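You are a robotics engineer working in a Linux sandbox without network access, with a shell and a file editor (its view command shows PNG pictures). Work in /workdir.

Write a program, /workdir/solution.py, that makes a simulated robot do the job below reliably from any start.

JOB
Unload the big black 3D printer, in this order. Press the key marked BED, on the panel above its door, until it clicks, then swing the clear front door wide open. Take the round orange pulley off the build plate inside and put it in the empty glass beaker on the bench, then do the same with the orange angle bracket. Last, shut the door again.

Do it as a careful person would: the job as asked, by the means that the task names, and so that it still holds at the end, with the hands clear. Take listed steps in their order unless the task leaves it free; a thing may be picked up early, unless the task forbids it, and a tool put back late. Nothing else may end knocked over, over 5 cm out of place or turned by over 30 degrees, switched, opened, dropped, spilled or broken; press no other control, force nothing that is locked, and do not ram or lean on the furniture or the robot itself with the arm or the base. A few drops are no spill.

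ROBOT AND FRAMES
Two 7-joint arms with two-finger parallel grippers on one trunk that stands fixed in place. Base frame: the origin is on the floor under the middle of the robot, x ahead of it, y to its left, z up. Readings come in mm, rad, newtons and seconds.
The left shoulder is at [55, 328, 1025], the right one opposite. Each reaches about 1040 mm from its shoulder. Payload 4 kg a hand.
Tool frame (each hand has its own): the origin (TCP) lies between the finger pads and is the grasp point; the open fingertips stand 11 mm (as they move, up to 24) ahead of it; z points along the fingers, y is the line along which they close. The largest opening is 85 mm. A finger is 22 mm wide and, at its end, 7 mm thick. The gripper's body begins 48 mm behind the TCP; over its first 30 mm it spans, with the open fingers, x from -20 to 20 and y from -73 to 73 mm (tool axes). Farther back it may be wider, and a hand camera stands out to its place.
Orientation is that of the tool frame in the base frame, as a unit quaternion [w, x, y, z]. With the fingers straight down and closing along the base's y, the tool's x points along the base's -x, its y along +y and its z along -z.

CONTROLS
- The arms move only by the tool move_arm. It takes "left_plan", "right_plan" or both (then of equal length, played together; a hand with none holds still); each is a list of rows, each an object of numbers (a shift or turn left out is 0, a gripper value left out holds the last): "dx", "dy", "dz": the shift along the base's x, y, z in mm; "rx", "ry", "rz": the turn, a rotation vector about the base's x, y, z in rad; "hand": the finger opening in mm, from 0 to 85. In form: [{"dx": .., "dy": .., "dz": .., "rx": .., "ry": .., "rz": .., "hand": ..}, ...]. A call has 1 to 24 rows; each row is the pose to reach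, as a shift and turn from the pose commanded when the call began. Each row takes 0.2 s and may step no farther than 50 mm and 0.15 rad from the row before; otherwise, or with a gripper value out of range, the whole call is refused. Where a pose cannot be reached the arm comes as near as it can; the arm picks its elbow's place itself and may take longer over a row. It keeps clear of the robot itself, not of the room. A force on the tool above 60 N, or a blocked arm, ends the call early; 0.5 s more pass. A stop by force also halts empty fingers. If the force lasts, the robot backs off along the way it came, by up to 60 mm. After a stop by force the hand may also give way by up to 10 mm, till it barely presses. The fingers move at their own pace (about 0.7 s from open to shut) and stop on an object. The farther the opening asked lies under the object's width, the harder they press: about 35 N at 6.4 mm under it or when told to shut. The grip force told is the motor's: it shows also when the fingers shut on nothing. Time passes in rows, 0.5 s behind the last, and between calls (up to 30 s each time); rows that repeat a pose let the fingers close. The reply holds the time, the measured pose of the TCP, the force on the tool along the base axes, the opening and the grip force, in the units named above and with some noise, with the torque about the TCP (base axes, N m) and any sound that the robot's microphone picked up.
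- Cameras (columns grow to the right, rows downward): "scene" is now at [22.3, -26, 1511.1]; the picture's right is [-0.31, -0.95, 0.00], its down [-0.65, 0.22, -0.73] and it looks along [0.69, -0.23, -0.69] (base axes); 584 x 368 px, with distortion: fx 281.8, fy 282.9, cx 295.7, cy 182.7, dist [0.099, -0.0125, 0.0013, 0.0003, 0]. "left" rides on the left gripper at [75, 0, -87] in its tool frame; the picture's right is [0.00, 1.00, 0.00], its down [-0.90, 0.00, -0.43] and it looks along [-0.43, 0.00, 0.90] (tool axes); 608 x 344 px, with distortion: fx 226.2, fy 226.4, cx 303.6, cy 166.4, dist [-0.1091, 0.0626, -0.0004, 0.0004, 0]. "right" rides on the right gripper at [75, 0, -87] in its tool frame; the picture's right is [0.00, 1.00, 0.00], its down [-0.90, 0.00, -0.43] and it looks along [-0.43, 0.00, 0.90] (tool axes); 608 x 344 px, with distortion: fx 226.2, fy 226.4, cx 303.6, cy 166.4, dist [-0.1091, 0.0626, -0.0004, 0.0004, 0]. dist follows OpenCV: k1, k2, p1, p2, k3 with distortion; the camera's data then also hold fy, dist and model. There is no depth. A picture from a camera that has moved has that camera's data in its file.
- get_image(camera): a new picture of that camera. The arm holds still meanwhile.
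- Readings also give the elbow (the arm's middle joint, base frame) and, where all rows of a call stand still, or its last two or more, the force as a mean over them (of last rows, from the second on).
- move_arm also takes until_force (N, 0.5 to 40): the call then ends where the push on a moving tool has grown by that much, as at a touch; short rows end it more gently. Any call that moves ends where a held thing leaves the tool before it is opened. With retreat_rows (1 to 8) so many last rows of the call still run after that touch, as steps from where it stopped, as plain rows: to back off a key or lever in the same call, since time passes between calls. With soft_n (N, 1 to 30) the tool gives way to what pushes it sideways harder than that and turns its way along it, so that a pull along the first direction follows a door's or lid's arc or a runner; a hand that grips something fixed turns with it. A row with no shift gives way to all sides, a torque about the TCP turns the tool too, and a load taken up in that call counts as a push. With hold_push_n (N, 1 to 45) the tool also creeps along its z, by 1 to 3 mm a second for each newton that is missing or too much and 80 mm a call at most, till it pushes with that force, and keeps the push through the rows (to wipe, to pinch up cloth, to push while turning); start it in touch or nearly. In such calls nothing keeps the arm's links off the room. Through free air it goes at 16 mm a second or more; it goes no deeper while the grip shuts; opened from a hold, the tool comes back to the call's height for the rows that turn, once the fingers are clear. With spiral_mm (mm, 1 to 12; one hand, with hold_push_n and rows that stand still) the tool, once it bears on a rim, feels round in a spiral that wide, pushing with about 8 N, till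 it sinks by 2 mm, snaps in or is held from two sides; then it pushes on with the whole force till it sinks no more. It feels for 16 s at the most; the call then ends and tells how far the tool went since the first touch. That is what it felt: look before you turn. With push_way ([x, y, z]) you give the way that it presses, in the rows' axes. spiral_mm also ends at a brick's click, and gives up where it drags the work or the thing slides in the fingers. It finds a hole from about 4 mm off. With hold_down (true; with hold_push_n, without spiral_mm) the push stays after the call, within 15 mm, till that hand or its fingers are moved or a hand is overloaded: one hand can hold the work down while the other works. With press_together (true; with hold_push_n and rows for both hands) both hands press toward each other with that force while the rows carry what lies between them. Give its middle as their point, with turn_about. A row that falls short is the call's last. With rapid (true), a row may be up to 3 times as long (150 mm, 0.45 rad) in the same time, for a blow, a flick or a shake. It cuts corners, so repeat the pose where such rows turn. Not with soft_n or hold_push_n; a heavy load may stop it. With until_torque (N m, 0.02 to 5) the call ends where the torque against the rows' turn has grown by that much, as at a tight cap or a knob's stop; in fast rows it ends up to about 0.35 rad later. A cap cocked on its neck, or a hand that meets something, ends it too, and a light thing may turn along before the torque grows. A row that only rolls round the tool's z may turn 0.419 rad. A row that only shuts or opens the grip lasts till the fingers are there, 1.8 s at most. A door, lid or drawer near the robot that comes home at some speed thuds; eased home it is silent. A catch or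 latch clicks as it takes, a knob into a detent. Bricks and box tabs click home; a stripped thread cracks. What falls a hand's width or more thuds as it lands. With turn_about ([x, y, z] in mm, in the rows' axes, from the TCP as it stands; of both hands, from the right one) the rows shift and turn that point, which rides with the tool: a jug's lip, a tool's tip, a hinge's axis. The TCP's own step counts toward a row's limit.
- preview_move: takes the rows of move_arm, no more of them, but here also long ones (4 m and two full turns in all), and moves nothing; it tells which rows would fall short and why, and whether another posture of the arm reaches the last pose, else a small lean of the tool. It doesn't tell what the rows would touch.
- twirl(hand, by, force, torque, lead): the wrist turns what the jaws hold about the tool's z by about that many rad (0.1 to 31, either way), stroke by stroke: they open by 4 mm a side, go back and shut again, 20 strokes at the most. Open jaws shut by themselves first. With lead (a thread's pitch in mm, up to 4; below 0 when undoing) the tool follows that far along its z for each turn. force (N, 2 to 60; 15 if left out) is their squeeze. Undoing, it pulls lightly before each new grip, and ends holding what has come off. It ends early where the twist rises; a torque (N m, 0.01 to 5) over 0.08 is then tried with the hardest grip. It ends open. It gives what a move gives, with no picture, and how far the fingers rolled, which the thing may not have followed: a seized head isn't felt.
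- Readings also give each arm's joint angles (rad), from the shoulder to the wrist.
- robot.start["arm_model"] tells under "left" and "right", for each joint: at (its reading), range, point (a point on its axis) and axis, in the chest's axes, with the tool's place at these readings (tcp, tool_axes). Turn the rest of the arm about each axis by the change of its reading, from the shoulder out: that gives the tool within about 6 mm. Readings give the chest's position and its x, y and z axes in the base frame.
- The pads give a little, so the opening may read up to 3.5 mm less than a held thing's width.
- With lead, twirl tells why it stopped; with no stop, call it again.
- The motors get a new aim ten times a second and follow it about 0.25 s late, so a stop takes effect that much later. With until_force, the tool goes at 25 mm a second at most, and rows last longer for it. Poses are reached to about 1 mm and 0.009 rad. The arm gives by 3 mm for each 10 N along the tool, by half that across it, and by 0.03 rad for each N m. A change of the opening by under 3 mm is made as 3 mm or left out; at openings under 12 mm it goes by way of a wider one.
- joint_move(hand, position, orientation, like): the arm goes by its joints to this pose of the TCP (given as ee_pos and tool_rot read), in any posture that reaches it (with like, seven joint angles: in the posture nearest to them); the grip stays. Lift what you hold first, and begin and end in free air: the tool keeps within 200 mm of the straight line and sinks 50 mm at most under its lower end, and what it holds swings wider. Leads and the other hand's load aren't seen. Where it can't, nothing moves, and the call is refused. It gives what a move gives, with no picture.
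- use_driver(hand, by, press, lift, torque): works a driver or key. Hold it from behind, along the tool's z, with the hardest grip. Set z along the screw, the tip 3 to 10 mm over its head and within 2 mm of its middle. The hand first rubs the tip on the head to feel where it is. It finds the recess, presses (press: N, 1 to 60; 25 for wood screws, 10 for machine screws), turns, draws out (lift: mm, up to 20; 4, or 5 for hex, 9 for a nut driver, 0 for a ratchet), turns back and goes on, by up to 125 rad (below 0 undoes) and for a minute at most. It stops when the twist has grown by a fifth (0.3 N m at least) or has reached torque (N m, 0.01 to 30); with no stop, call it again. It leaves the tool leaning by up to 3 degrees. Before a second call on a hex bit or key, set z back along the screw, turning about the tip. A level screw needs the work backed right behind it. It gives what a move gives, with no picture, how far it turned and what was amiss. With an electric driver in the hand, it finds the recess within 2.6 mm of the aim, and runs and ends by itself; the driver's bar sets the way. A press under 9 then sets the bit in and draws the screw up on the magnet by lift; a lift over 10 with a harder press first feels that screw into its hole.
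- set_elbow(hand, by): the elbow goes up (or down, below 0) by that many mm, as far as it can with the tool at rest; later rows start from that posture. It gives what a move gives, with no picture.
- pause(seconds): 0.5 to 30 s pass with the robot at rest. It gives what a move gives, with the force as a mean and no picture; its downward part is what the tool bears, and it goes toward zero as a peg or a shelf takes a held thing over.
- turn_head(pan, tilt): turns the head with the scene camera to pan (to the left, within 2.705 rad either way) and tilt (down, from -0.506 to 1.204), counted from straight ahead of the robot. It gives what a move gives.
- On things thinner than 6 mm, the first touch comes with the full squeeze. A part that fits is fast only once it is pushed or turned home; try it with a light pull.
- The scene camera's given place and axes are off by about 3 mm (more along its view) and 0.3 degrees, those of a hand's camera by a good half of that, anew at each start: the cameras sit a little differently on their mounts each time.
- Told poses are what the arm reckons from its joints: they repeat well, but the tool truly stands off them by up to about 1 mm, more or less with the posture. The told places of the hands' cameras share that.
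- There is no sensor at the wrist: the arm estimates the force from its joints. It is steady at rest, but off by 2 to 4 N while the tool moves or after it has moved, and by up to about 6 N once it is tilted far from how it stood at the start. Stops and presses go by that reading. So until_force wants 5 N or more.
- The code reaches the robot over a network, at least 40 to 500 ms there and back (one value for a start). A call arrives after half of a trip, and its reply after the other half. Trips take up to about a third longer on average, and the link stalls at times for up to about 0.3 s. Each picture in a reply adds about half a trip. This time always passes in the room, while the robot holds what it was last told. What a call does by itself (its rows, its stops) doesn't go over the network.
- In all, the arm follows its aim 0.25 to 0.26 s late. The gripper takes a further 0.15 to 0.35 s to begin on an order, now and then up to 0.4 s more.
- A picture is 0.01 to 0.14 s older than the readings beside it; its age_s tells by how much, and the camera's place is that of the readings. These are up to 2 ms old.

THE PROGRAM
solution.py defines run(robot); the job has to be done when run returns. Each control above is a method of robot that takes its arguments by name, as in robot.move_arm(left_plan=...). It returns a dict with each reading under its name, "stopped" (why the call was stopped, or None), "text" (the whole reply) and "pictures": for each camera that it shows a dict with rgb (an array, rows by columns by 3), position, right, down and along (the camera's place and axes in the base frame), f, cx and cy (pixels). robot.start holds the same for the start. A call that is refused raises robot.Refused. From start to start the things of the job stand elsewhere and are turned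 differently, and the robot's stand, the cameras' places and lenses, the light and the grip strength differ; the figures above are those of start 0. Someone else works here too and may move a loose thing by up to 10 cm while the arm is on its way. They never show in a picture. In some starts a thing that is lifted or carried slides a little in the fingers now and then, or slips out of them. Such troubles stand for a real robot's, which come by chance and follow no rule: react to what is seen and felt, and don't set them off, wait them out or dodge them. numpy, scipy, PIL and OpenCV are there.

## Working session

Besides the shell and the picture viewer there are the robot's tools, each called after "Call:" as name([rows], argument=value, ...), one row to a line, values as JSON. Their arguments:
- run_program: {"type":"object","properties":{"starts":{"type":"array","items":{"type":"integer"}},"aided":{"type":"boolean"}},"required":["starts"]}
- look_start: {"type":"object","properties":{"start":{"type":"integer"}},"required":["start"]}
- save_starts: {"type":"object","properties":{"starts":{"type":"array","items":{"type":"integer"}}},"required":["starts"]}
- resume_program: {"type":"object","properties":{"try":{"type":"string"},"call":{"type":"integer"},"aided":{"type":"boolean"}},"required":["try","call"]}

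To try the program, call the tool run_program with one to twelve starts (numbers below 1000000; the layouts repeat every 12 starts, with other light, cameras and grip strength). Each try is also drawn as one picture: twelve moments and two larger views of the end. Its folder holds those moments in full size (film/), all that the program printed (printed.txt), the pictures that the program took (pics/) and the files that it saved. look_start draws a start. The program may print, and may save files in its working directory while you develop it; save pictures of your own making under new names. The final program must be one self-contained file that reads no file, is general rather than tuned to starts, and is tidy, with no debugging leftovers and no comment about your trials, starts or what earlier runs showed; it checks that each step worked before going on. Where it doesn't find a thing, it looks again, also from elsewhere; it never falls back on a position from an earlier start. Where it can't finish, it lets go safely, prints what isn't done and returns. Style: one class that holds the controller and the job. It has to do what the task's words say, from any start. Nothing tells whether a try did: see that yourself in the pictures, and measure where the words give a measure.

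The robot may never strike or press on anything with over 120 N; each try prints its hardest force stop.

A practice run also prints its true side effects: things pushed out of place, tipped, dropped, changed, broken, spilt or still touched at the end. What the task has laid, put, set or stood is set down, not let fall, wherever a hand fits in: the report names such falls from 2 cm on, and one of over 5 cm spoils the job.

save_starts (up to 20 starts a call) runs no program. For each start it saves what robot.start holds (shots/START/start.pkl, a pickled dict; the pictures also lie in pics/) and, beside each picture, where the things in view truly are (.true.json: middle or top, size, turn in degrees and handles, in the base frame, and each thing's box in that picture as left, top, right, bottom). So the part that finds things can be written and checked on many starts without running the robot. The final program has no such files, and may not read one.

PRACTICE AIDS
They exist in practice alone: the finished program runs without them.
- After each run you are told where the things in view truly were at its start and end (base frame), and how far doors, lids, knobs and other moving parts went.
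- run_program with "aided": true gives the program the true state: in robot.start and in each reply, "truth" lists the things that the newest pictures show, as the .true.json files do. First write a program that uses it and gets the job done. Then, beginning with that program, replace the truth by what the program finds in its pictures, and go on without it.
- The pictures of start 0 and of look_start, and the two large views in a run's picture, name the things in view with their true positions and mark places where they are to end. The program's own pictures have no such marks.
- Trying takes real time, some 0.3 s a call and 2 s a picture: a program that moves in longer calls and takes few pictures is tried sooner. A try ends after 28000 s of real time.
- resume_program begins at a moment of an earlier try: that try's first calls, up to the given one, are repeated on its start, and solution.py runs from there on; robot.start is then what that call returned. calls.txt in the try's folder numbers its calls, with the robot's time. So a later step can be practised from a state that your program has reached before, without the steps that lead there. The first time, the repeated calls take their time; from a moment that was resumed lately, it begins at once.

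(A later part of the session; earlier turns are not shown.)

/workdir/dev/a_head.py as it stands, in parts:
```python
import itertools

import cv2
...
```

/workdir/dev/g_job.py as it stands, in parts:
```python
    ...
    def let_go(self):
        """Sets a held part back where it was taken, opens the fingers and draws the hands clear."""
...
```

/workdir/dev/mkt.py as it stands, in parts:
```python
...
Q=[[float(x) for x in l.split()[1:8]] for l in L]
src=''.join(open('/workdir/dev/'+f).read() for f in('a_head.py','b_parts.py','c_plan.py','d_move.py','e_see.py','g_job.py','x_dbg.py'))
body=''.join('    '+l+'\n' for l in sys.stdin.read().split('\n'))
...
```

```bash
cd /workdir/dev; cat e_see.py z_run.py | cut -c1-140; echo ------; cat x_dbg.py | cut -c1-140
```

```text
    # ---------------------------------------------------------------- seeing

    def snap(self, camera):
        picture = self.call("get_image", camera=camera)["pictures"][camera]
        self.keep(picture,camera) #DBG
        return self.as_shot(picture, camera)

    @staticmethod
    def as_shot(picture, camera):
        told = shift(*picture["position"])
        told[:3, :3] = Rotation.from_matrix(np.array([picture[k] for k in ("right", "down", "along")]).T).as_matrix()
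        lens = np.array([[picture["f"], 0, picture["cx"] - 0.5],
                         [0, picture.get("fy", picture["f"]), picture["cy"] - 0.5], [0, 0, 1]])
        return {"camera": camera, "told": told, "lens": lens, "dist": np.array(picture.get("dist", np.zeros(5)), float),
                "rgb": np.sqrt(np.asarray(picture["rgb"], np.float32) / 255)}

    def view(self, shot, to_room=None, mount=None):
        """A shot with its camera's pose in the printer's frame, corrected for how the camera sits on its mount."""
        mount = self.mounts[shot["camera"]] if mount is None else mount
        correction = shift(*mount[:3])
        correction[:3, :3] = Rotation.from_rotvec(np.radians(mount[3:])).as_matrix()
        return {**shot, "pose": (self.to_room if to_room is None else to_room) @ shot["told"] @ correction}

    def mark_up(self, shot):
        """The view of a new shot, with the pixels that the robot hides, the orange ones and their outlines."""
        view, camera = self.view(shot), shot["camera"]
        if camera in HANDS:
            gap = self.gap(camera)
            flanks = [(x, s * (gap / 2 + out), tip_reach(gap) - back, radius) for s in (-1, 1) for x in (-4, 4)
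                      for out, back, radius in ((5, 13, 7), (8, 22, 9), (11, 33, 11))]
            balls = np.array(sum(finger_balls(gap), flanks), float)
            balls[:, :3] = apply(self.tool(camera), balls[:, :3])
        else:
            arms = [self.arm_balls(hand, self.joints(hand), self.gap(hand)) for hand in HANDS]
            balls = np.vstack([np.c_[centres[0], radii] for centres, radii, _ in arms])
        view["hidden"] = hidden_by(view, balls)
        view["orange"], view["tinged"] = orange_masks(view)
        view["outlines"] = outlines(view)
        return view

    def survey(self, shots):
        """Refines the printer's place and the hand cameras' mounts by these further shots of the panel."""
        earlier = self.sightings
        for reach in (24, 8):
            found = [(shot, find_landmarks(self.view(shot), reach)) for shot in shots]
            self.sightings = earlier + [(shot, marks) for shot, marks in found if len(marks) >= 3]
            if len(self.sightings) == len(earlier):
                return False
            self.adjust()
        return True

    def adjust(self):
        def unpack(x):
            return self.to_base @ shift(*x[:2]) @ turn("z", x[2]), dict(zip(HANDS, x[3:].reshape(2, 6)))

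        def misfits(x):
            to_base, mounts = unpack(x)
            off = np.concatenate([
                (project(self.view(shot, np.linalg.inv(to_base), mounts[shot["camera"]]), marks[:, :3]) - marks[:, 3:])
                for shot, marks in self.sightings]).ravel() / 0.4
            return np.r_[off / (1 + (off / 2) ** 2) ** 0.25, x[:3] / (10, 10, 1), x[3:] / np.tile(MOUNT_SPREAD, 2)]

        fit = optimize.least_squares(misfits, np.zeros(15), method="lm")
        to_base, mounts = unpack(fit.x)
        self.set_printer(to_base)
        self.mounts.update(mounts)
        self.fitq=(round(fit.cost,1),len(fit.fun)-15) #DBG

    def look(self, camera):
        return self.mark_up(self.snap(camera))

    def look_at(self, hand, target, attitudes, stations):
        """Views of a point from one of these attitudes, one from each station (distance, angle aside).
        With no hand given, the handier one looks. No views if none gets there."""
        tours = [[aim(target, *attitude) @ turn("x", aside) @ shift(*-(CAMERA_ON_TOOL + distance * CLEAR_SIGHT))
                  for distance, aside in stations] for attitude in attitudes]
        paths = [sum((line(a, b, 3) for a, b in zip(tour, tour[1:])), tour[:1]) for tour in tours]
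        costs = [abs(roll) / 400 for _, _, roll in attitudes]
        for hand in [hand] if hand else self.hands_for(paths, costs):
            self.take_turn(hand)
            index = self.begin(hand, paths, costs)
            if index is not None:
                return [self.look(hand) for pose in tours[index] if not self.move(hand, [pose])]
        return []

    def find_printer(self):
        """Finds the printer by its panel: with the head as it is, then turned, then with the hands raised."""
        for raised in (False, True):
            for hand in HANDS if raised else ():
                self.move(hand, [shift(-80, 0, 200) @ self.tool(hand)], until_force=10)
            for pan in (None, 0.0, -0.7, 0.7, -1.4, 1.4):
                if pan is not None:
                    self.call("turn_head", pan=pan, tilt=0.6)
                frame, match = search_panel(self.look("scene"))
                self.log('panel',pan,round(match,2)) #DBG
                if match > 0.8:
                    self.set_printer(frame)
                    self.choose_parking()
                    self.perr() #DBG
                    return
        raise RuntimeError("the printer is not to be seen")

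    def calibrate(self, hand):
        """Has this hand's camera survey the panel, unless it has done so."""
        if any(shot["camera"] == hand for shot, _ in self.sightings):
            return
        for stations in ([(230, -15), (200, 0), (230, 15)], [(210, -7), (210, 7)], [(260, 0)]):
            if self.survey(self.look_at(hand, PANEL_MIDDLE, PANEL_SIGHTS, stations)):
                self.log('calibrated',hand,len(stations),self.mounts[hand],self.fitq); self.perr() #DBG
                return
        raise RuntimeError(f"the {hand} camera does not find the panel")

    def find_beaker(self, hand=None):
        spots = [(130, 170), (200, 150), (90, 250), (300, 170), (130, 400)]
        for spot in spots if self.beaker is None else [self.beaker] + spots:
            views = self.look_at(hand, (*spot, BEAKER_RIM_Z), SIGHTS_FROM_ABOVE, [(260, -4), (260, 4)])
            if views:
                middle, shown, found = search_rim(views, spot, 130)
                self.log('beaker',spot,middle,round(shown,2),round(found,2)) #DBG
                if shown > 0.5 and found > 0.5:
                    self.beaker = middle
                    return
        raise RuntimeError("the beaker is not to be seen")

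    def find_part(self, name):
        """The pose in which a part lies, and points of the loose things that are near it."""
        sights = [((170, -188, PLATE_Z), PLATE_SIGHTS, 330), ((190, -188, PLATE_Z), PLATE_SIGHTS, 240),
                  ((40, -188, FLOOR_Z), SIGHTS_FROM_ABOVE, 300), ((110, 150, BENCH_Z), SIGHTS_FROM_ABOVE, 350)]
        for target, attitudes, distance in sights:
            views = self.look_at(None, target, attitudes, [(distance, -4), (distance, 4)])
            parts = {other: search_part(views, other) for other in SHAPES}
            self.log('parts',LAST[-2:],{k:v if v is None else (v[:3,3],v[:3,0],v[:3,2]) for k,v in parts.items()}) #DBG
            part = parts.pop(name)
            if part is not None and np.linalg.norm(part[:2, 3] - self.beaker) > BEAKER_OUTER:
                near = [apply(pose, np.vstack(SHAPES[other])) for other, pose in parts.items() if pose is not None]
                glass = [BEAKER_OUTER * CIRCLE + (*self.beaker, z) for z in np.linspace(BENCH_Z, BEAKER_RIM_Z, 6)]
                return part, np.vstack(near + glass)
        raise RuntimeError(f"the {name} is not to be seen")



def run(robot):
    PrinterUnloader(robot).work()
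------
    known={}
    def log(self,*a):
        print(f"[{self.state['time']}]",*a,file=LOG,flush=True)
    def show(self,hand,tag=''):
        T=self.tool(hand); s=self.state
        self.log(f"{tag} {hand} P{T[:3,3].round(1)} F{self.force(hand).round(1)} gap {self.gap(hand)} gf {s[hand+'_grip_force']} stop {str(s
    def keep(self,picture,cam):
        import sys,pickle
        o={t['name']:t for t in self.state.get('truth',[])}; self.known.update(o); self.seen=o
        p=dict(picture); p['rgb']=cv2.imencode('.png',p['rgb'])[1]; f=sys._getframe(2); tag=[]
        while f.f_code.co_name!='run': tag.append(f.f_code.co_name); f=f.f_back
        with open('snaps.pkl','ab') as w: pickle.dump(dict(p=p,cam=cam,tag=tag,known=dict(self.known),seen=list(o),state={k:v for k,v in sel
    def tell(self,cam='scene'):
        if 'truth' not in self.state: return
        self.log('   truth',{n[-8:]:(apply(self.to_room,t['centre']).round(0).tolist(),t.get('now',t.get('tilt'))) for n,t in self.seen.item
    def perr(self):
        D=min((np.linalg.inv(shift(*p)@turn('z',y))@self.to_base for p,y in LAY.values()),key=lambda D:np.abs(D-np.eye(4)).sum())
        self.log('  printer err',(apply(D,PANEL_MIDDLE)-PANEL_MIDDLE)[:2].round(1),round(np.degrees(np.arctan2(D[1,0],D[0,0])),2))
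    def terr(self,name,pose):
        t=getattr(self,'seen',{}).get('printed '+name)
        return '' if t is None else 'err %s tilt %s/%.0f'%((apply(pose,(0,0,10 if name=='pulley' else 17.5))-apply(self.to_room,t['centre'])
    def berr(self,m):
        t=self.known.get('lab beaker')
        return '' if t is None else 'err %s'%(m-apply(self.to_room,t['centre'])[:2]).round(1)
LAY={0:((531,-207),0),1:((731,143),0),2:((681,93),0),3:((631,143),0),4:((631,143),0),5:((681,93),0),6:((522,158),45),7:((581,93),0),8:((631,
np.set_printoptions(precision=2,suppress=True,linewidth=170)
LOG=open('log.txt','w')
```

```bash
cd /workdir/dev; cat g_job.py | cut -c1-160
```

```text
    # ---------------------------------------------------------------- the key

    def press_key(self):
        def path(pitch, roll):
            sin, cos = np.sin(np.radians(pitch)), np.cos(np.radians(pitch))
            lead, rise = tip_reach(0) * cos + 11 * sin, (tip_reach(0) * sin - 11 * cos) * (pitch > 0)
            touch = aim((KEY_X - lead, KEY_Y[2] - 1, KEY_Z + rise), 0, pitch, roll)
            return [shift(x=-d) @ touch for d in (100, 50, 10, -3)]

        attitudes = list(itertools.product((0, 12, 24), (0, 180)))
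        paths, costs = [path(*attitude) for attitude in attitudes], [roll / 600 for _, roll in attitudes]
        for hand in self.hands_for(paths, costs, gap=0, touching=True):
            self.calibrate(hand)
            self.take_turn(hand)
            self.grip(hand, 0)
            index = self.begin(hand, paths, costs, touching=True)
            if index is None:
                continue
            far, _, near, pressed = paths[index]
            for push in (10, 16, 22):
                self.survey([self.snap(hand)])
                self.log('  key survey',self.mounts[hand],self.fitq); self.perr() #DBG
                self.move(hand, [near], speed=20)
                self.move(hand, [shift(x=1 + push / 2) @ pressed], speed=2, until_force=push)
                clicked = "click" in self.heard
                self.show(hand,'key %s %s'%(attitudes[index],self.heard)) #DBG
                self.move(hand, [far], speed=20)
                if clicked or "click" in self.heard:
                    return
            raise RuntimeError("the BED key does not click")
        raise RuntimeError("no arm reaches the BED key")

    # ---------------------------------------------------------------- the door

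    @staticmethod
    def door_holds(by_edge):
        """Ways to hold the door, as (kind, tool pose on the shut door)."""
        holds = []
        for pitch, roll in list(itertools.product((0, 15, 30, 40), (0, 180))) + [(50, 180), (60, 180)]:
            lead = tip_reach(8) * np.cos(np.radians(pitch)) + 11 * np.sin(np.radians(pitch))
            holds.append(("handle", aim((-1 - lead, HANDLE[1], HANDLE[2] + pitch / 3), 0, pitch, roll)))
        if by_edge:
            places = [(360, 35), (360, 55)] + list(itertools.product((345, 290, 230), (55, 72, 90, 110)))
            holds += [("edge", aim((DOOR_MID_X, -radius, DOOR_TOP - 2), 90, pitch, roll))
                      for (radius, pitch), roll in itertools.product(places, (0, 180))]
        return holds

    def door_strokes(self, begin, end):
        """Holds, their tool paths (come, swing, leave) and the situation along these."""
        holds = self.door_holds(min(begin, end) > 20)
        swing = np.linspace(begin, end, int(abs(end - begin) / 6) + 2).tolist()
        angles, backs = [begin] * 2 + swing + [end] * 2, [55, 28] + [0] * len(swing) + [28, 55]
        paths = [[door_frame(angle) @ hold @ shift(z=-back) for angle, back in zip(angles, backs)] for _, hold in holds]
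        return holds, paths, {"doors": angles, "gap": 36, "touching": True}

    def plan_swing(self, goal, failed):
        """The cheapest series of (hand, angle) that brings the door to this angle, or None."""
        stops = [angle for angle in (25, 40, 55, 70) if (angle - self.door) * (goal - angle) > 0]
        best = {self.door: (0.0, [])}
        for end in sorted(stops, key=lambda angle: abs(angle - self.door)) + [goal]:
            for begin in [angle for angle in best if abs(end - angle) >= 20 or end == goal]:
                _, paths, situation = self.door_strokes(begin, end)
                for hand in HANDS:
                    ranked = self.rank_strokes(hand, paths, seeds=1200, partner_parked=True, **situation)
                    if len(ranked) > 2 and (hand, begin, end) not in failed:
                        cost = best[begin][0] + 0.3 + ranked[2][0] ** 2
                        if end not in best or cost < best[end][0]:
                            best[end] = (cost, best[begin][1] + [(hand, end)])
        return best[goal][1] if goal in best else None

    def move_door(self, goal):
        failed = []
        for _ in range(8):
            swings = self.plan_swing(goal, failed)
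            self.log(swings) #DBG
            for hand, end in swings or []:
                stroke = (hand, self.door, end)
                if not self.swing_door(hand, end):
                    failed.append(stroke)
                    break
            if swings is None:
                failed = []
            elif self.door == goal:
                return
        raise RuntimeError("no arm can swing the door on")

    def pinch_door(self, hand, hold):
        """Closes the fingers on the door, going deeper if they miss it. Gives the hold that took, or None."""
        at = door_frame(self.door)
        self.move(hand, [at @ hold @ shift(z=-8)], speed=15)
        for deeper in (0, 8, 16):
            tried = hold @ shift(z=deeper)
            if self.move(hand, [at @ tried], speed=3, until_force=7):
                tried = np.linalg.inv(at) @ self.tool(hand) @ shift(z=-3)
                self.show(hand,'  TOUCHED DOOR') #DBG
                self.move(hand, [at @ tried], speed=3)
            unloaded = self.force(hand)
            if 2 < self.grip(hand, 0) < 13:
                self.show(hand,'pinched') #DBG
                return tried, unloaded
            self.show(hand,'  MISSED DOOR') #DBG
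            self.grip(hand, 36)
        return None, None

    def swing_door(self, hand, end):
        """Swings the door to this angle with one hold and lets go of it. Tells whether it got there."""
        self.take_turn(hand)
        self.grip(hand, 36)
        holds, paths, situation = self.door_strokes(self.door, end)
        index = self.begin(hand, paths, seeds=4000, **situation)
        if index is None:
            return False
        kind = holds[index][0]
        self.log('  door',hand,kind,index,self.door,end) #DBG
        hold, unloaded = self.pinch_door(hand, holds[index][1])
        if hold is None:
            raise RuntimeError("the fingers miss the door")
        if kind == "edge":
            self.grip(hand, 14)
        stopped = None
        for stop in np.linspace(self.door, end, int(abs(end - self.door) / 20) + 2)[1:]:
            aside = (self.force(hand) - unloaded) @ door_frame(self.door)[:3, 1]
            if kind == "handle" and abs(aside) > 6:
                self.log('   ease',self.door,aside) #DBG
                hold = shift(y=np.clip(aside / SIDE_STIFFNESS, -3, 3)) @ hold
            angles = np.linspace(self.door, stop, int(abs(stop - self.door) / 2.5) + 2)[1:]
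            stopped = self.move(hand, [door_frame(angle) @ hold for angle in angles])
            if self.heard or np.linalg.norm(self.force(hand))>10: self.show(hand,'%.0f %s'%(stop,self.heard)) #DBG
            if stopped:
                swung = self.tool(hand) @ np.linalg.inv(hold)
                self.door = float(np.degrees(np.arctan2(swung[0, 1], swung[0, 0])))
                break
            self.door = float(stop)
        held = 2 < self.grip(hand, 0) < 13
        home = self.door != 0 or self.move(hand, [shift(x=10) @ hold], speed=2, until_force=8)
        if self.door==0: self.show(hand,'home '+self.heard) #DBG
        self.move(hand, [door_frame(self.door) @ hold], gap=36, rest=3)
        self.move(hand, [door_frame(self.door) @ hold @ shift(z=-55)], speed=15)
        if not held or not home:
            raise RuntimeError("the door has left the fingers" if not held else "the door does not meet its frame")
        return not stopped

    # ---------------------------------------------------------------- the parts

    def pick_paths(self, poses, width, near):
        """For these grasps, the tool paths (come, take, leave) and their costs; none that meets a near point."""
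        paths, costs = [], []
        for grasp, cost in poses:
            ahead, sunk = unit(grasp[:3, 2] * (1, 1, 0)), max(PLATE_Z + 15 - grasp[2, 3], 0)
            away = grasp[:3, 2] / min(grasp[2, 2], -0.7)
            path = [shift(*(-back * ahead + (0, 0, up) + back / 70 * sunk * away)) @ grasp
                    for back, up in ((70, 24), (35, 18), (0, 0), (0, 5 if sunk else 34), (35, 32), (70, 30))]
            balls = np.array(HAND_BALLS + sum(finger_balls(width + 24), []), float)
            room = min(ball_distance(apply(np.linalg.inv(T), near), balls).min() for T in path + line(*path[1:3], 3))
            if room > -4:
                paths.append(path)
                costs.append(cost + max(14 - room, 0) / 8)
        return paths, costs

    def place_paths(self, name, in_hand, width, least_play=2.5, leans=LEANS, yaws=range(-180, 180, 10)):
        """Ways to bring the held part over the beaker and lower it: attitudes, tool paths and costs."""
        points = apply(in_hand, np.vstack(SHAPES[name]))
        attitudes, paths, costs = [], [], []
        for lean in leans:
            T, depth, play = release_pose(points, width + 8, *lean)
            level = abs((T @ in_hand)[2, 2]) if name == "pulley" else 0
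            above = max(depth + 22, 12)
            for yaw in yaws if play > least_play and depth > -15 else ():
                rim = shift(*self.beaker, BEAKER_RIM_Z) @ turn("z", yaw)
                attitudes.append(([lean], [yaw]))
                paths.append([rim @ shift(-back, 0, up) @ T for back, up in ((50, above + 2), (0, above), (0, 0))])
                costs.append(max(-depth / 50, -depth / 10) - min(play, 8) / 4 - 2 * level)
                self.info=(lean,yaw,round(depth),round(play,1)) #DBG
        return attitudes, paths, costs

    def choose_grasp(self, name, part, near):
        """What serves best both to take the part and to put it in the beaker: the hand, the width
        gripped, the part's pose in the tool's frame, the tool paths and their costs."""
        options, on_plate = [], part[2, 3] > PLATE_Z - 5
        for pitch in (25, 29, 34, 40) if on_plate else (20, 35, 50, 65, 80):
            for (width, poses), hand in itertools.product(grasps(name, part, pitch), HANDS):
                situation = {"touching": True, "partner_parked": True}
                paths, costs = self.pick_paths(poses, width, near)
                picks = self.rank_strokes(hand, paths, costs, 800, gap=width + 24, **situation)
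                if picks:
                    in_hand = np.linalg.inv(poses[0][0]) @ part
                    _, ways, way_costs = self.place_paths(name, in_hand, width)
                    places = self.rank_strokes(hand, ways, way_costs, gap=width + 8, **situation)
                    if places:
                        options.append((picks[0][0] + places[0][0], hand, width, in_hand, paths, costs))
                        self.log('  carrier',name,hand,pitch,width,round(picks[0][0],2),round(places[0][0],2),len(places)) #DBG
        if not options:
            raise RuntimeError(f"no arm reaches both the {name} and the beaker")
        return min(options, key=lambda option: option[0])[1:]

    def pick(self, name):
        """Takes a part and lifts it out. Gives the hand, the width gripped and the part's pose in the tool's
        frame, or None if the part has moved away or is not held."""
        part, near = self.find_part(name)
        hand, width, in_hand, paths, costs = self.choose_grasp(name, part, near)
        self.calibrate(hand)
        self.take_turn(hand)
        self.grip(hand, width + 24)
        index = self.begin(hand, paths, costs, touching=True)
        if index is None:
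            return None
        path = np.array(paths[index])
        round_from_above = name == "pulley" and abs(part[2, 2]) > 0.9
        for k in range(3):
            stopped = self.move(hand, [path[k]], speed=10, until_force=12)
            spreads = SLIDING if round_from_above else ON_SUPPORT
            seen, match = fit_part([self.look(hand)], name, part, np.eye(4), spreads)
            self.log('  approach',k,round(match,2),(seen-part)[:2,3],np.degrees(rotation_between(part,seen)[2]).round(1),stopped,self.terr(name,seen)) #DBG
            if stopped or match < 0.6 - k / 15 or np.linalg.norm((seen - part)[:3, 3]) > (18, 10, 6)[k]:
                self.move(hand, path[k::-1], speed=10)
                return None
            path, part = seen @ np.linalg.inv(part) @ path, seen
        self.move(hand, [path[2]], speed=10)
        if round_from_above:
            self.reach_down(hand, path[2], width)
        self.way_back = path[:1:-1]
        in_hand = self.lift(name, hand, width, np.linalg.inv(self.tool(hand)) @ path[2] @ in_hand, path[3])
        if in_hand is None:
            self.show(hand,'  NOT HELD') #DBG
            self.grip(hand, width + 24)
        self.move(hand, path[3:], speed=10)
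        return None if in_hand is None else (hand, width, in_hand)

    def reach_down(self, hand, grasp, width):
        """Lowers the nearly shut fingers till they feel the support, so that they take the part's whole height."""
        self.grip(hand, width + 5)
        self.move(hand, [shift(z=-7) @ grasp], speed=0.5, until_force=5)
        self.show(hand,'  felt %.1f'%(self.tool(hand)-grasp)[2,3]) #DBG
        self.move(hand, [shift(z=(self.tool(hand) - grasp)[2, 3] + 0.8) @ grasp])

    def lift(self, name, hand, width, in_hand, lifted):
        """Shuts the fingers and lifts the part. Gives its pose in the tool's frame if it is held well.
        If it has slipped, it is lowered onto its support again."""
        grasp = self.tool(hand)
        if abs(self.grip(hand, 0) - width) > min(5, width / 2):
            return None
        self.show(hand,'gripped') #DBG
        self.carry(name, hand, in_hand)
        self.move(hand, [lifted], speed=10)
        if self.lost_load(hand):
            return None
        seen = self.held_pose(name, hand, self.look(hand), in_hand)
        if np.linalg.norm(apply(seen - in_hand, (0, 0, 10))) < 8:
            return seen
        self.log('  SET BACK') #DBG
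        self.move(hand, [grasp], speed=3, until_force=6)
        self.load[hand] = None
        return None

    def carry(self, name, hand, in_hand):
        points = apply(in_hand, np.vstack(SHAPES[name]))
        middle = (points.min(0) + points.max(0)) / 2
        self.load[hand] = (*middle, np.linalg.norm(points - middle, axis=1).max())

    def held_pose(self, name, hand, view, in_hand):
        """The held part's pose in the tool's frame as this view shows it, starting from the last one known.
        If it is not to be seen, it has slipped just so far that the fingers hide it."""
        def score(held):
            match = part_match(view, name, tool @ held)
            return 0.7 if match is None else match

        tool = self.tool(hand)
        best = (np.clip(score(in_hand) + 0.08, 0.55, 0.9), in_hand)
        for x, z, swing in SLIPS:
            guess = tool @ shift(x, 0, z + 10) @ turn("y", swing) @ shift(z=-10) @ in_hand
            held = np.linalg.inv(tool) @ fit_part([view], name, guess, tool, IN_FINGERS)[0]
            doubt = (abs(swing) + np.hypot(x, z)) / 1000
            best = max(best, (score(held) - doubt, held), key=lambda item: item[0])
            if best[0] > 0.9:
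                break
        self.log('  in hand',round(best[0],2),apply(best[1]-in_hand,(0,0,10)),np.degrees(rotation_between(in_hand,best[1])).round(1),self.gap(hand),self.terr(na
        self.carry(name, hand, best[1])
        return best[1]

    def follow_beaker(self, view):
        """Checks in a view that the beaker is still there and refines its place. False if it is gone."""
        middle, shown, found = fit_rim([view], self.beaker)
        self.log('  rim',middle-self.beaker,round(shown,2),round(found,2),self.berr(middle)) #DBG
        if shown > 0.3 and found > 0.5:
            self.beaker = middle
        return shown < 0.15 or found > 0.4

    def place(self, name, hand, width, in_hand):
        """Lowers the held part into the beaker and lets it go. Tells whether it is seen in there afterwards."""
        for least_play in (2.5, 2.5, 1.5, 0.7, 0.7, 0, 0):
            attitudes, paths, costs = self.place_paths(name, in_hand, width, least_play)
            index = self.begin(hand, paths, costs, gap=width + 8, touching=True)
            if self.load[hand] is None or self.lost_load(hand):
                return False
            if index is None:
                continue
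            path, views, there = paths[index], [], True
            for k in range(3):
                stopped = self.move(hand, [path[k]], speed=4 if k == 2 else 10, until_force=7)
                if self.lost_load(hand):
                    break
                views.append(self.look(hand))
                there = self.follow_beaker(views[k])
                if k == 2 or not there:
                    break
                in_hand = self.held_pose(name, hand, views[k], in_hand)
                fresh = self.place_paths(name, in_hand, width, least_play - 0.6, *attitudes[index])[1]
                self.log('  place',k,self.info,len(fresh)) #DBG
                if stopped or not fresh or not self.works(hand, fresh[0][k + 1:], gap=width + 8, touching=True):
                    break
                path = fresh[0]
            if k == 2 and there and self.load[hand] is not None:
                self.show(hand,'lowered') #DBG
                if not stopped or self.tool(hand)[2, 3] < path[1][2, 3] - 27:
                    self.grip(hand, width + 8)
                    self.load[hand] = None
            if self.load[hand] is None:
                return self.landed(hand, path[:k], views)
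            self.move(hand, path[k::-1], speed=10)
            if not there:
                self.log('  BEAKER GONE') #DBG
                self.find_beaker(hand)
        raise RuntimeError(f"the {name} can't be lowered into the beaker")

    def landed(self, hand, poses, earlier_views):
        """Draws back through these poses, and tells whether the beaker then shows more orange than it did."""
        gained = 0
        for pose, earlier in list(zip(poses, earlier_views))[::-1]:
            self.move(hand, [pose], speed=10)
            view = self.look(hand)
            gained = max(gained, (orange_in_beaker(view, self.beaker) & ~earlier["orange"]).sum())
            self.log('  gained',(orange_in_beaker(view, self.beaker) & ~earlier["orange"]).sum(),self.heard) #DBG
        self.tell(hand) #DBG
        return gained > 60

    def unload(self, name):
        if self.beaker is None:
            self.find_beaker()
        for _ in range(7):
            held = self.pick(name)
            if held and self.place(name, *held):
                return
        raise RuntimeError(f"the {name} keeps getting away")

    # ---------------------------------------------------------------- the job

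    def let_go(self):
        """Sets a held part back where it was taken, opens the fingers and draws the hands clear."""
        for hand in HANDS:
            if self.load[hand] is not None:
                if self.begin(hand, [self.way_back], touching=True) is None:
                    print(f"The {hand} hand keeps its part, as it can't set it down.")
                    continue
                self.move(hand, self.way_back, speed=5, until_force=6)
                self.load[hand] = None
            if self.parked[hand] or not self.sightings:
                continue
            self.grip(hand, min(max(self.gap(hand) + 20, 36), 85))
            self.move(hand, [self.tool(hand) @ shift(z=-50)], until_force=10)

    def work(self):
        steps = [("find the printer", self.find_printer),
                 ("press the BED key", self.press_key),
                 ("open the door", lambda: self.move_door(DOOR_OPEN)),
                 ("put the pulley in the beaker", lambda: self.unload("pulley")),
                 ("put the bracket in the beaker", lambda: self.unload("bracket")),
                 ("shut the door", lambda: self.move_door(0.0)),
                 ("draw the arms back", lambda: [self.park(hand) for hand in HANDS])]
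        for k, (_, step) in enumerate(steps):
            try:
                step()
            except (RuntimeError, self.robot.Refused) as trouble:
                print(f"Stopped, since {trouble}. Not done: {', '.join(what for what, _ in steps[k:])}.")
                self.let_go()
                return
```

```bash
cd /workdir/dev
python3 - <<'E'
s=open('g_job.py').read()
old='''                print(f"Stopped, since {trouble}. Not done: {', '.join(what for what, _ in steps[k:])}.")
                self.let_go()
                return
'''
new='''                print(f"Stopped, since {trouble}. Not done: {', '.join(what for what, _ in steps[k:])}.")
                with contextlib.suppress(self.robot.Refused):
                    self.let_go()
                return
'''
assert old in s
open('g_job.py','w').write(s.replace(old,new))
h=open('a_head.py').read()
if 'contextlib' not in h:
    h=h.replace('import itertools\n','''"""Unloads a 3D printer: presses its BED key, opens its door, puts the pulley and then the bracket from the
build plate into the beaker beside it, and shuts the door.

The printer is located by its panel, and all poses are planned in its frame (mm, degrees). The beaker and the
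parts are found, and followed while they are handled, by fitting their shapes to the hand cameras' pictures.
"""
import contextlib
import itertools
''',1)
    open('a_head.py','w').write(h)
E
cat > final.py <<'E'
import re
parts=[''.join(l for l in open(f'/workdir/dev/{n}.py') if '#DBG' not in l).strip('\n') for n in 'a_head b_parts c_plan d_move e_see g_job z_run'.split()]
gaps=['\n\n\n','\n\n\n','\n\n','\n\n','\n\n','\n\n\n','\n']
s=''.join(p+g for p,g in zip(parts,gaps))
s=re.sub(r'\n{4,}','\n\n\n',s)
open('/workdir/dev/final_solution.py','w').write(s)
E
python3 final.py; python3 -m py_compile final_solution.py && wc final_solution.py; python3 -m pyflakes final_solution.py 2>&1 | head; python3 -m pycodestyle --max-line-length=120 final_solution.py 2>&1 | head; awk 'length>120' final_solution.py | head; grep -n 'DBG\|self\.log\|self\.show\|LAST\|self\.info\|open(\|truth\|fitq' final_solution.py | head
python3 - <<'E'
import ast,re,collections
src=open('/workdir/dev/final_solution.py').read()
t=ast.parse(src)
names=collections.Counter(re.findall(r'[A-Za-z_]\w*',src))
for n in ast.walk(t):
    if isinstance(n,(ast.FunctionDef,ast.ClassDef)) and names[n.name]<2: print('unused def',n.name)
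for n in t.body:
    if isinstance(n,ast.Assign):
        for x in ast.walk(n.targets[0]):
            if isinstance(x,ast.Name) and names[x.id]<2: print('unused const',x.id)
for f in ast.walk(t):
    if isinstance(f,ast.FunctionDef):
        st={x.id for x in ast.walk(f) if isinstance(x,ast.Name) and isinstance(x.ctx,ast.Store)}|{a.arg for a in f.args.args}
        ld={x.id for x in ast.walk(f) if isinstance(x,ast.Name) and isinstance(x.ctx,ast.Load)}
        u=st-ld-{'_','self'}
        if u: print(f.name,u)
attrs=collections.Counter(re.findall(r'self\.(\w+)',src))
print([a for a,c in attrs.items() if c<2 and not re.search(r'def '+a+r'\b',src)])
E
```

```text
 1382  9083 73150 final_solution.py
python3.13: No module named pyflakes
python3.13: No module named pycodestyle
unused def run
unused def __init__
[]
```

```bash
cd /workdir; cp dev/final_solution.py solution.py; cp solution.py dev/sol_047.py; sed -n 1,22p solution.py; grep -n '^class\|^def run' solution.py; tail -25 solution.py
```

```text
"""Unloads a 3D printer: presses its BED key, opens its door, puts the pulley and then the bracket from the
build plate into the beaker beside it, and shuts the door.

The printer is located by its panel, and all poses are planned in its frame (mm, degrees). The beaker and the
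parts are found, and followed while they are handled, by fitting their shapes to the hand cameras' pictures.
"""
import contextlib
import itertools

import cv2
import numpy as np
from scipy import ndimage, optimize
from scipy.spatial.distance import cdist
from scipy.spatial.transform import Rotation

HANDS = ("left", "right")
OTHER = {"left": "right", "right": "left"}

# The printer's frame: origin on the floor under the door's hinge, x into the printer, y to the left.
BENCH_Z, FLOOR_Z, PLATE_Z = 810.0, 862.0, 914.0
DOOR_WIDTH, DOOR_TOP, DOOR_MID_X = 376.0, 1163.0, 4.0
HANDLE = np.array([-7.0, -361.0, 1055.0])
502:class PrinterUnloader:
1381:def run(robot):
            if self.parked[hand] or not self.sightings:
                continue
            self.grip(hand, min(max(self.gap(hand) + 20, 36), 85))
            self.move(hand, [self.tool(hand) @ shift(z=-50)], until_force=10)

    def work(self):
        steps = [("find the printer", self.find_printer),
                 ("press the BED key", self.press_key),
                 ("open the door", lambda: self.move_door(DOOR_OPEN)),
                 ("put the pulley in the beaker", lambda: self.unload("pulley")),
                 ("put the bracket in the beaker", lambda: self.unload("bracket")),
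                 ("shut the door", lambda: self.move_door(0.0)),
                 ("draw the arms back", lambda: [self.park(hand) for hand in HANDS])]
        for k, (_, step) in enumerate(steps):
            try:
                step()
            except (RuntimeError, self.robot.Refused) as trouble:
                print(f"Stopped, since {trouble}. Not done: {', '.join(what for what, _ in steps[k:])}.")
                with contextlib.suppress(self.robot.Refused):
                    self.let_go()
                return


def run(robot):
    PrinterUnloader(robot).work()
```

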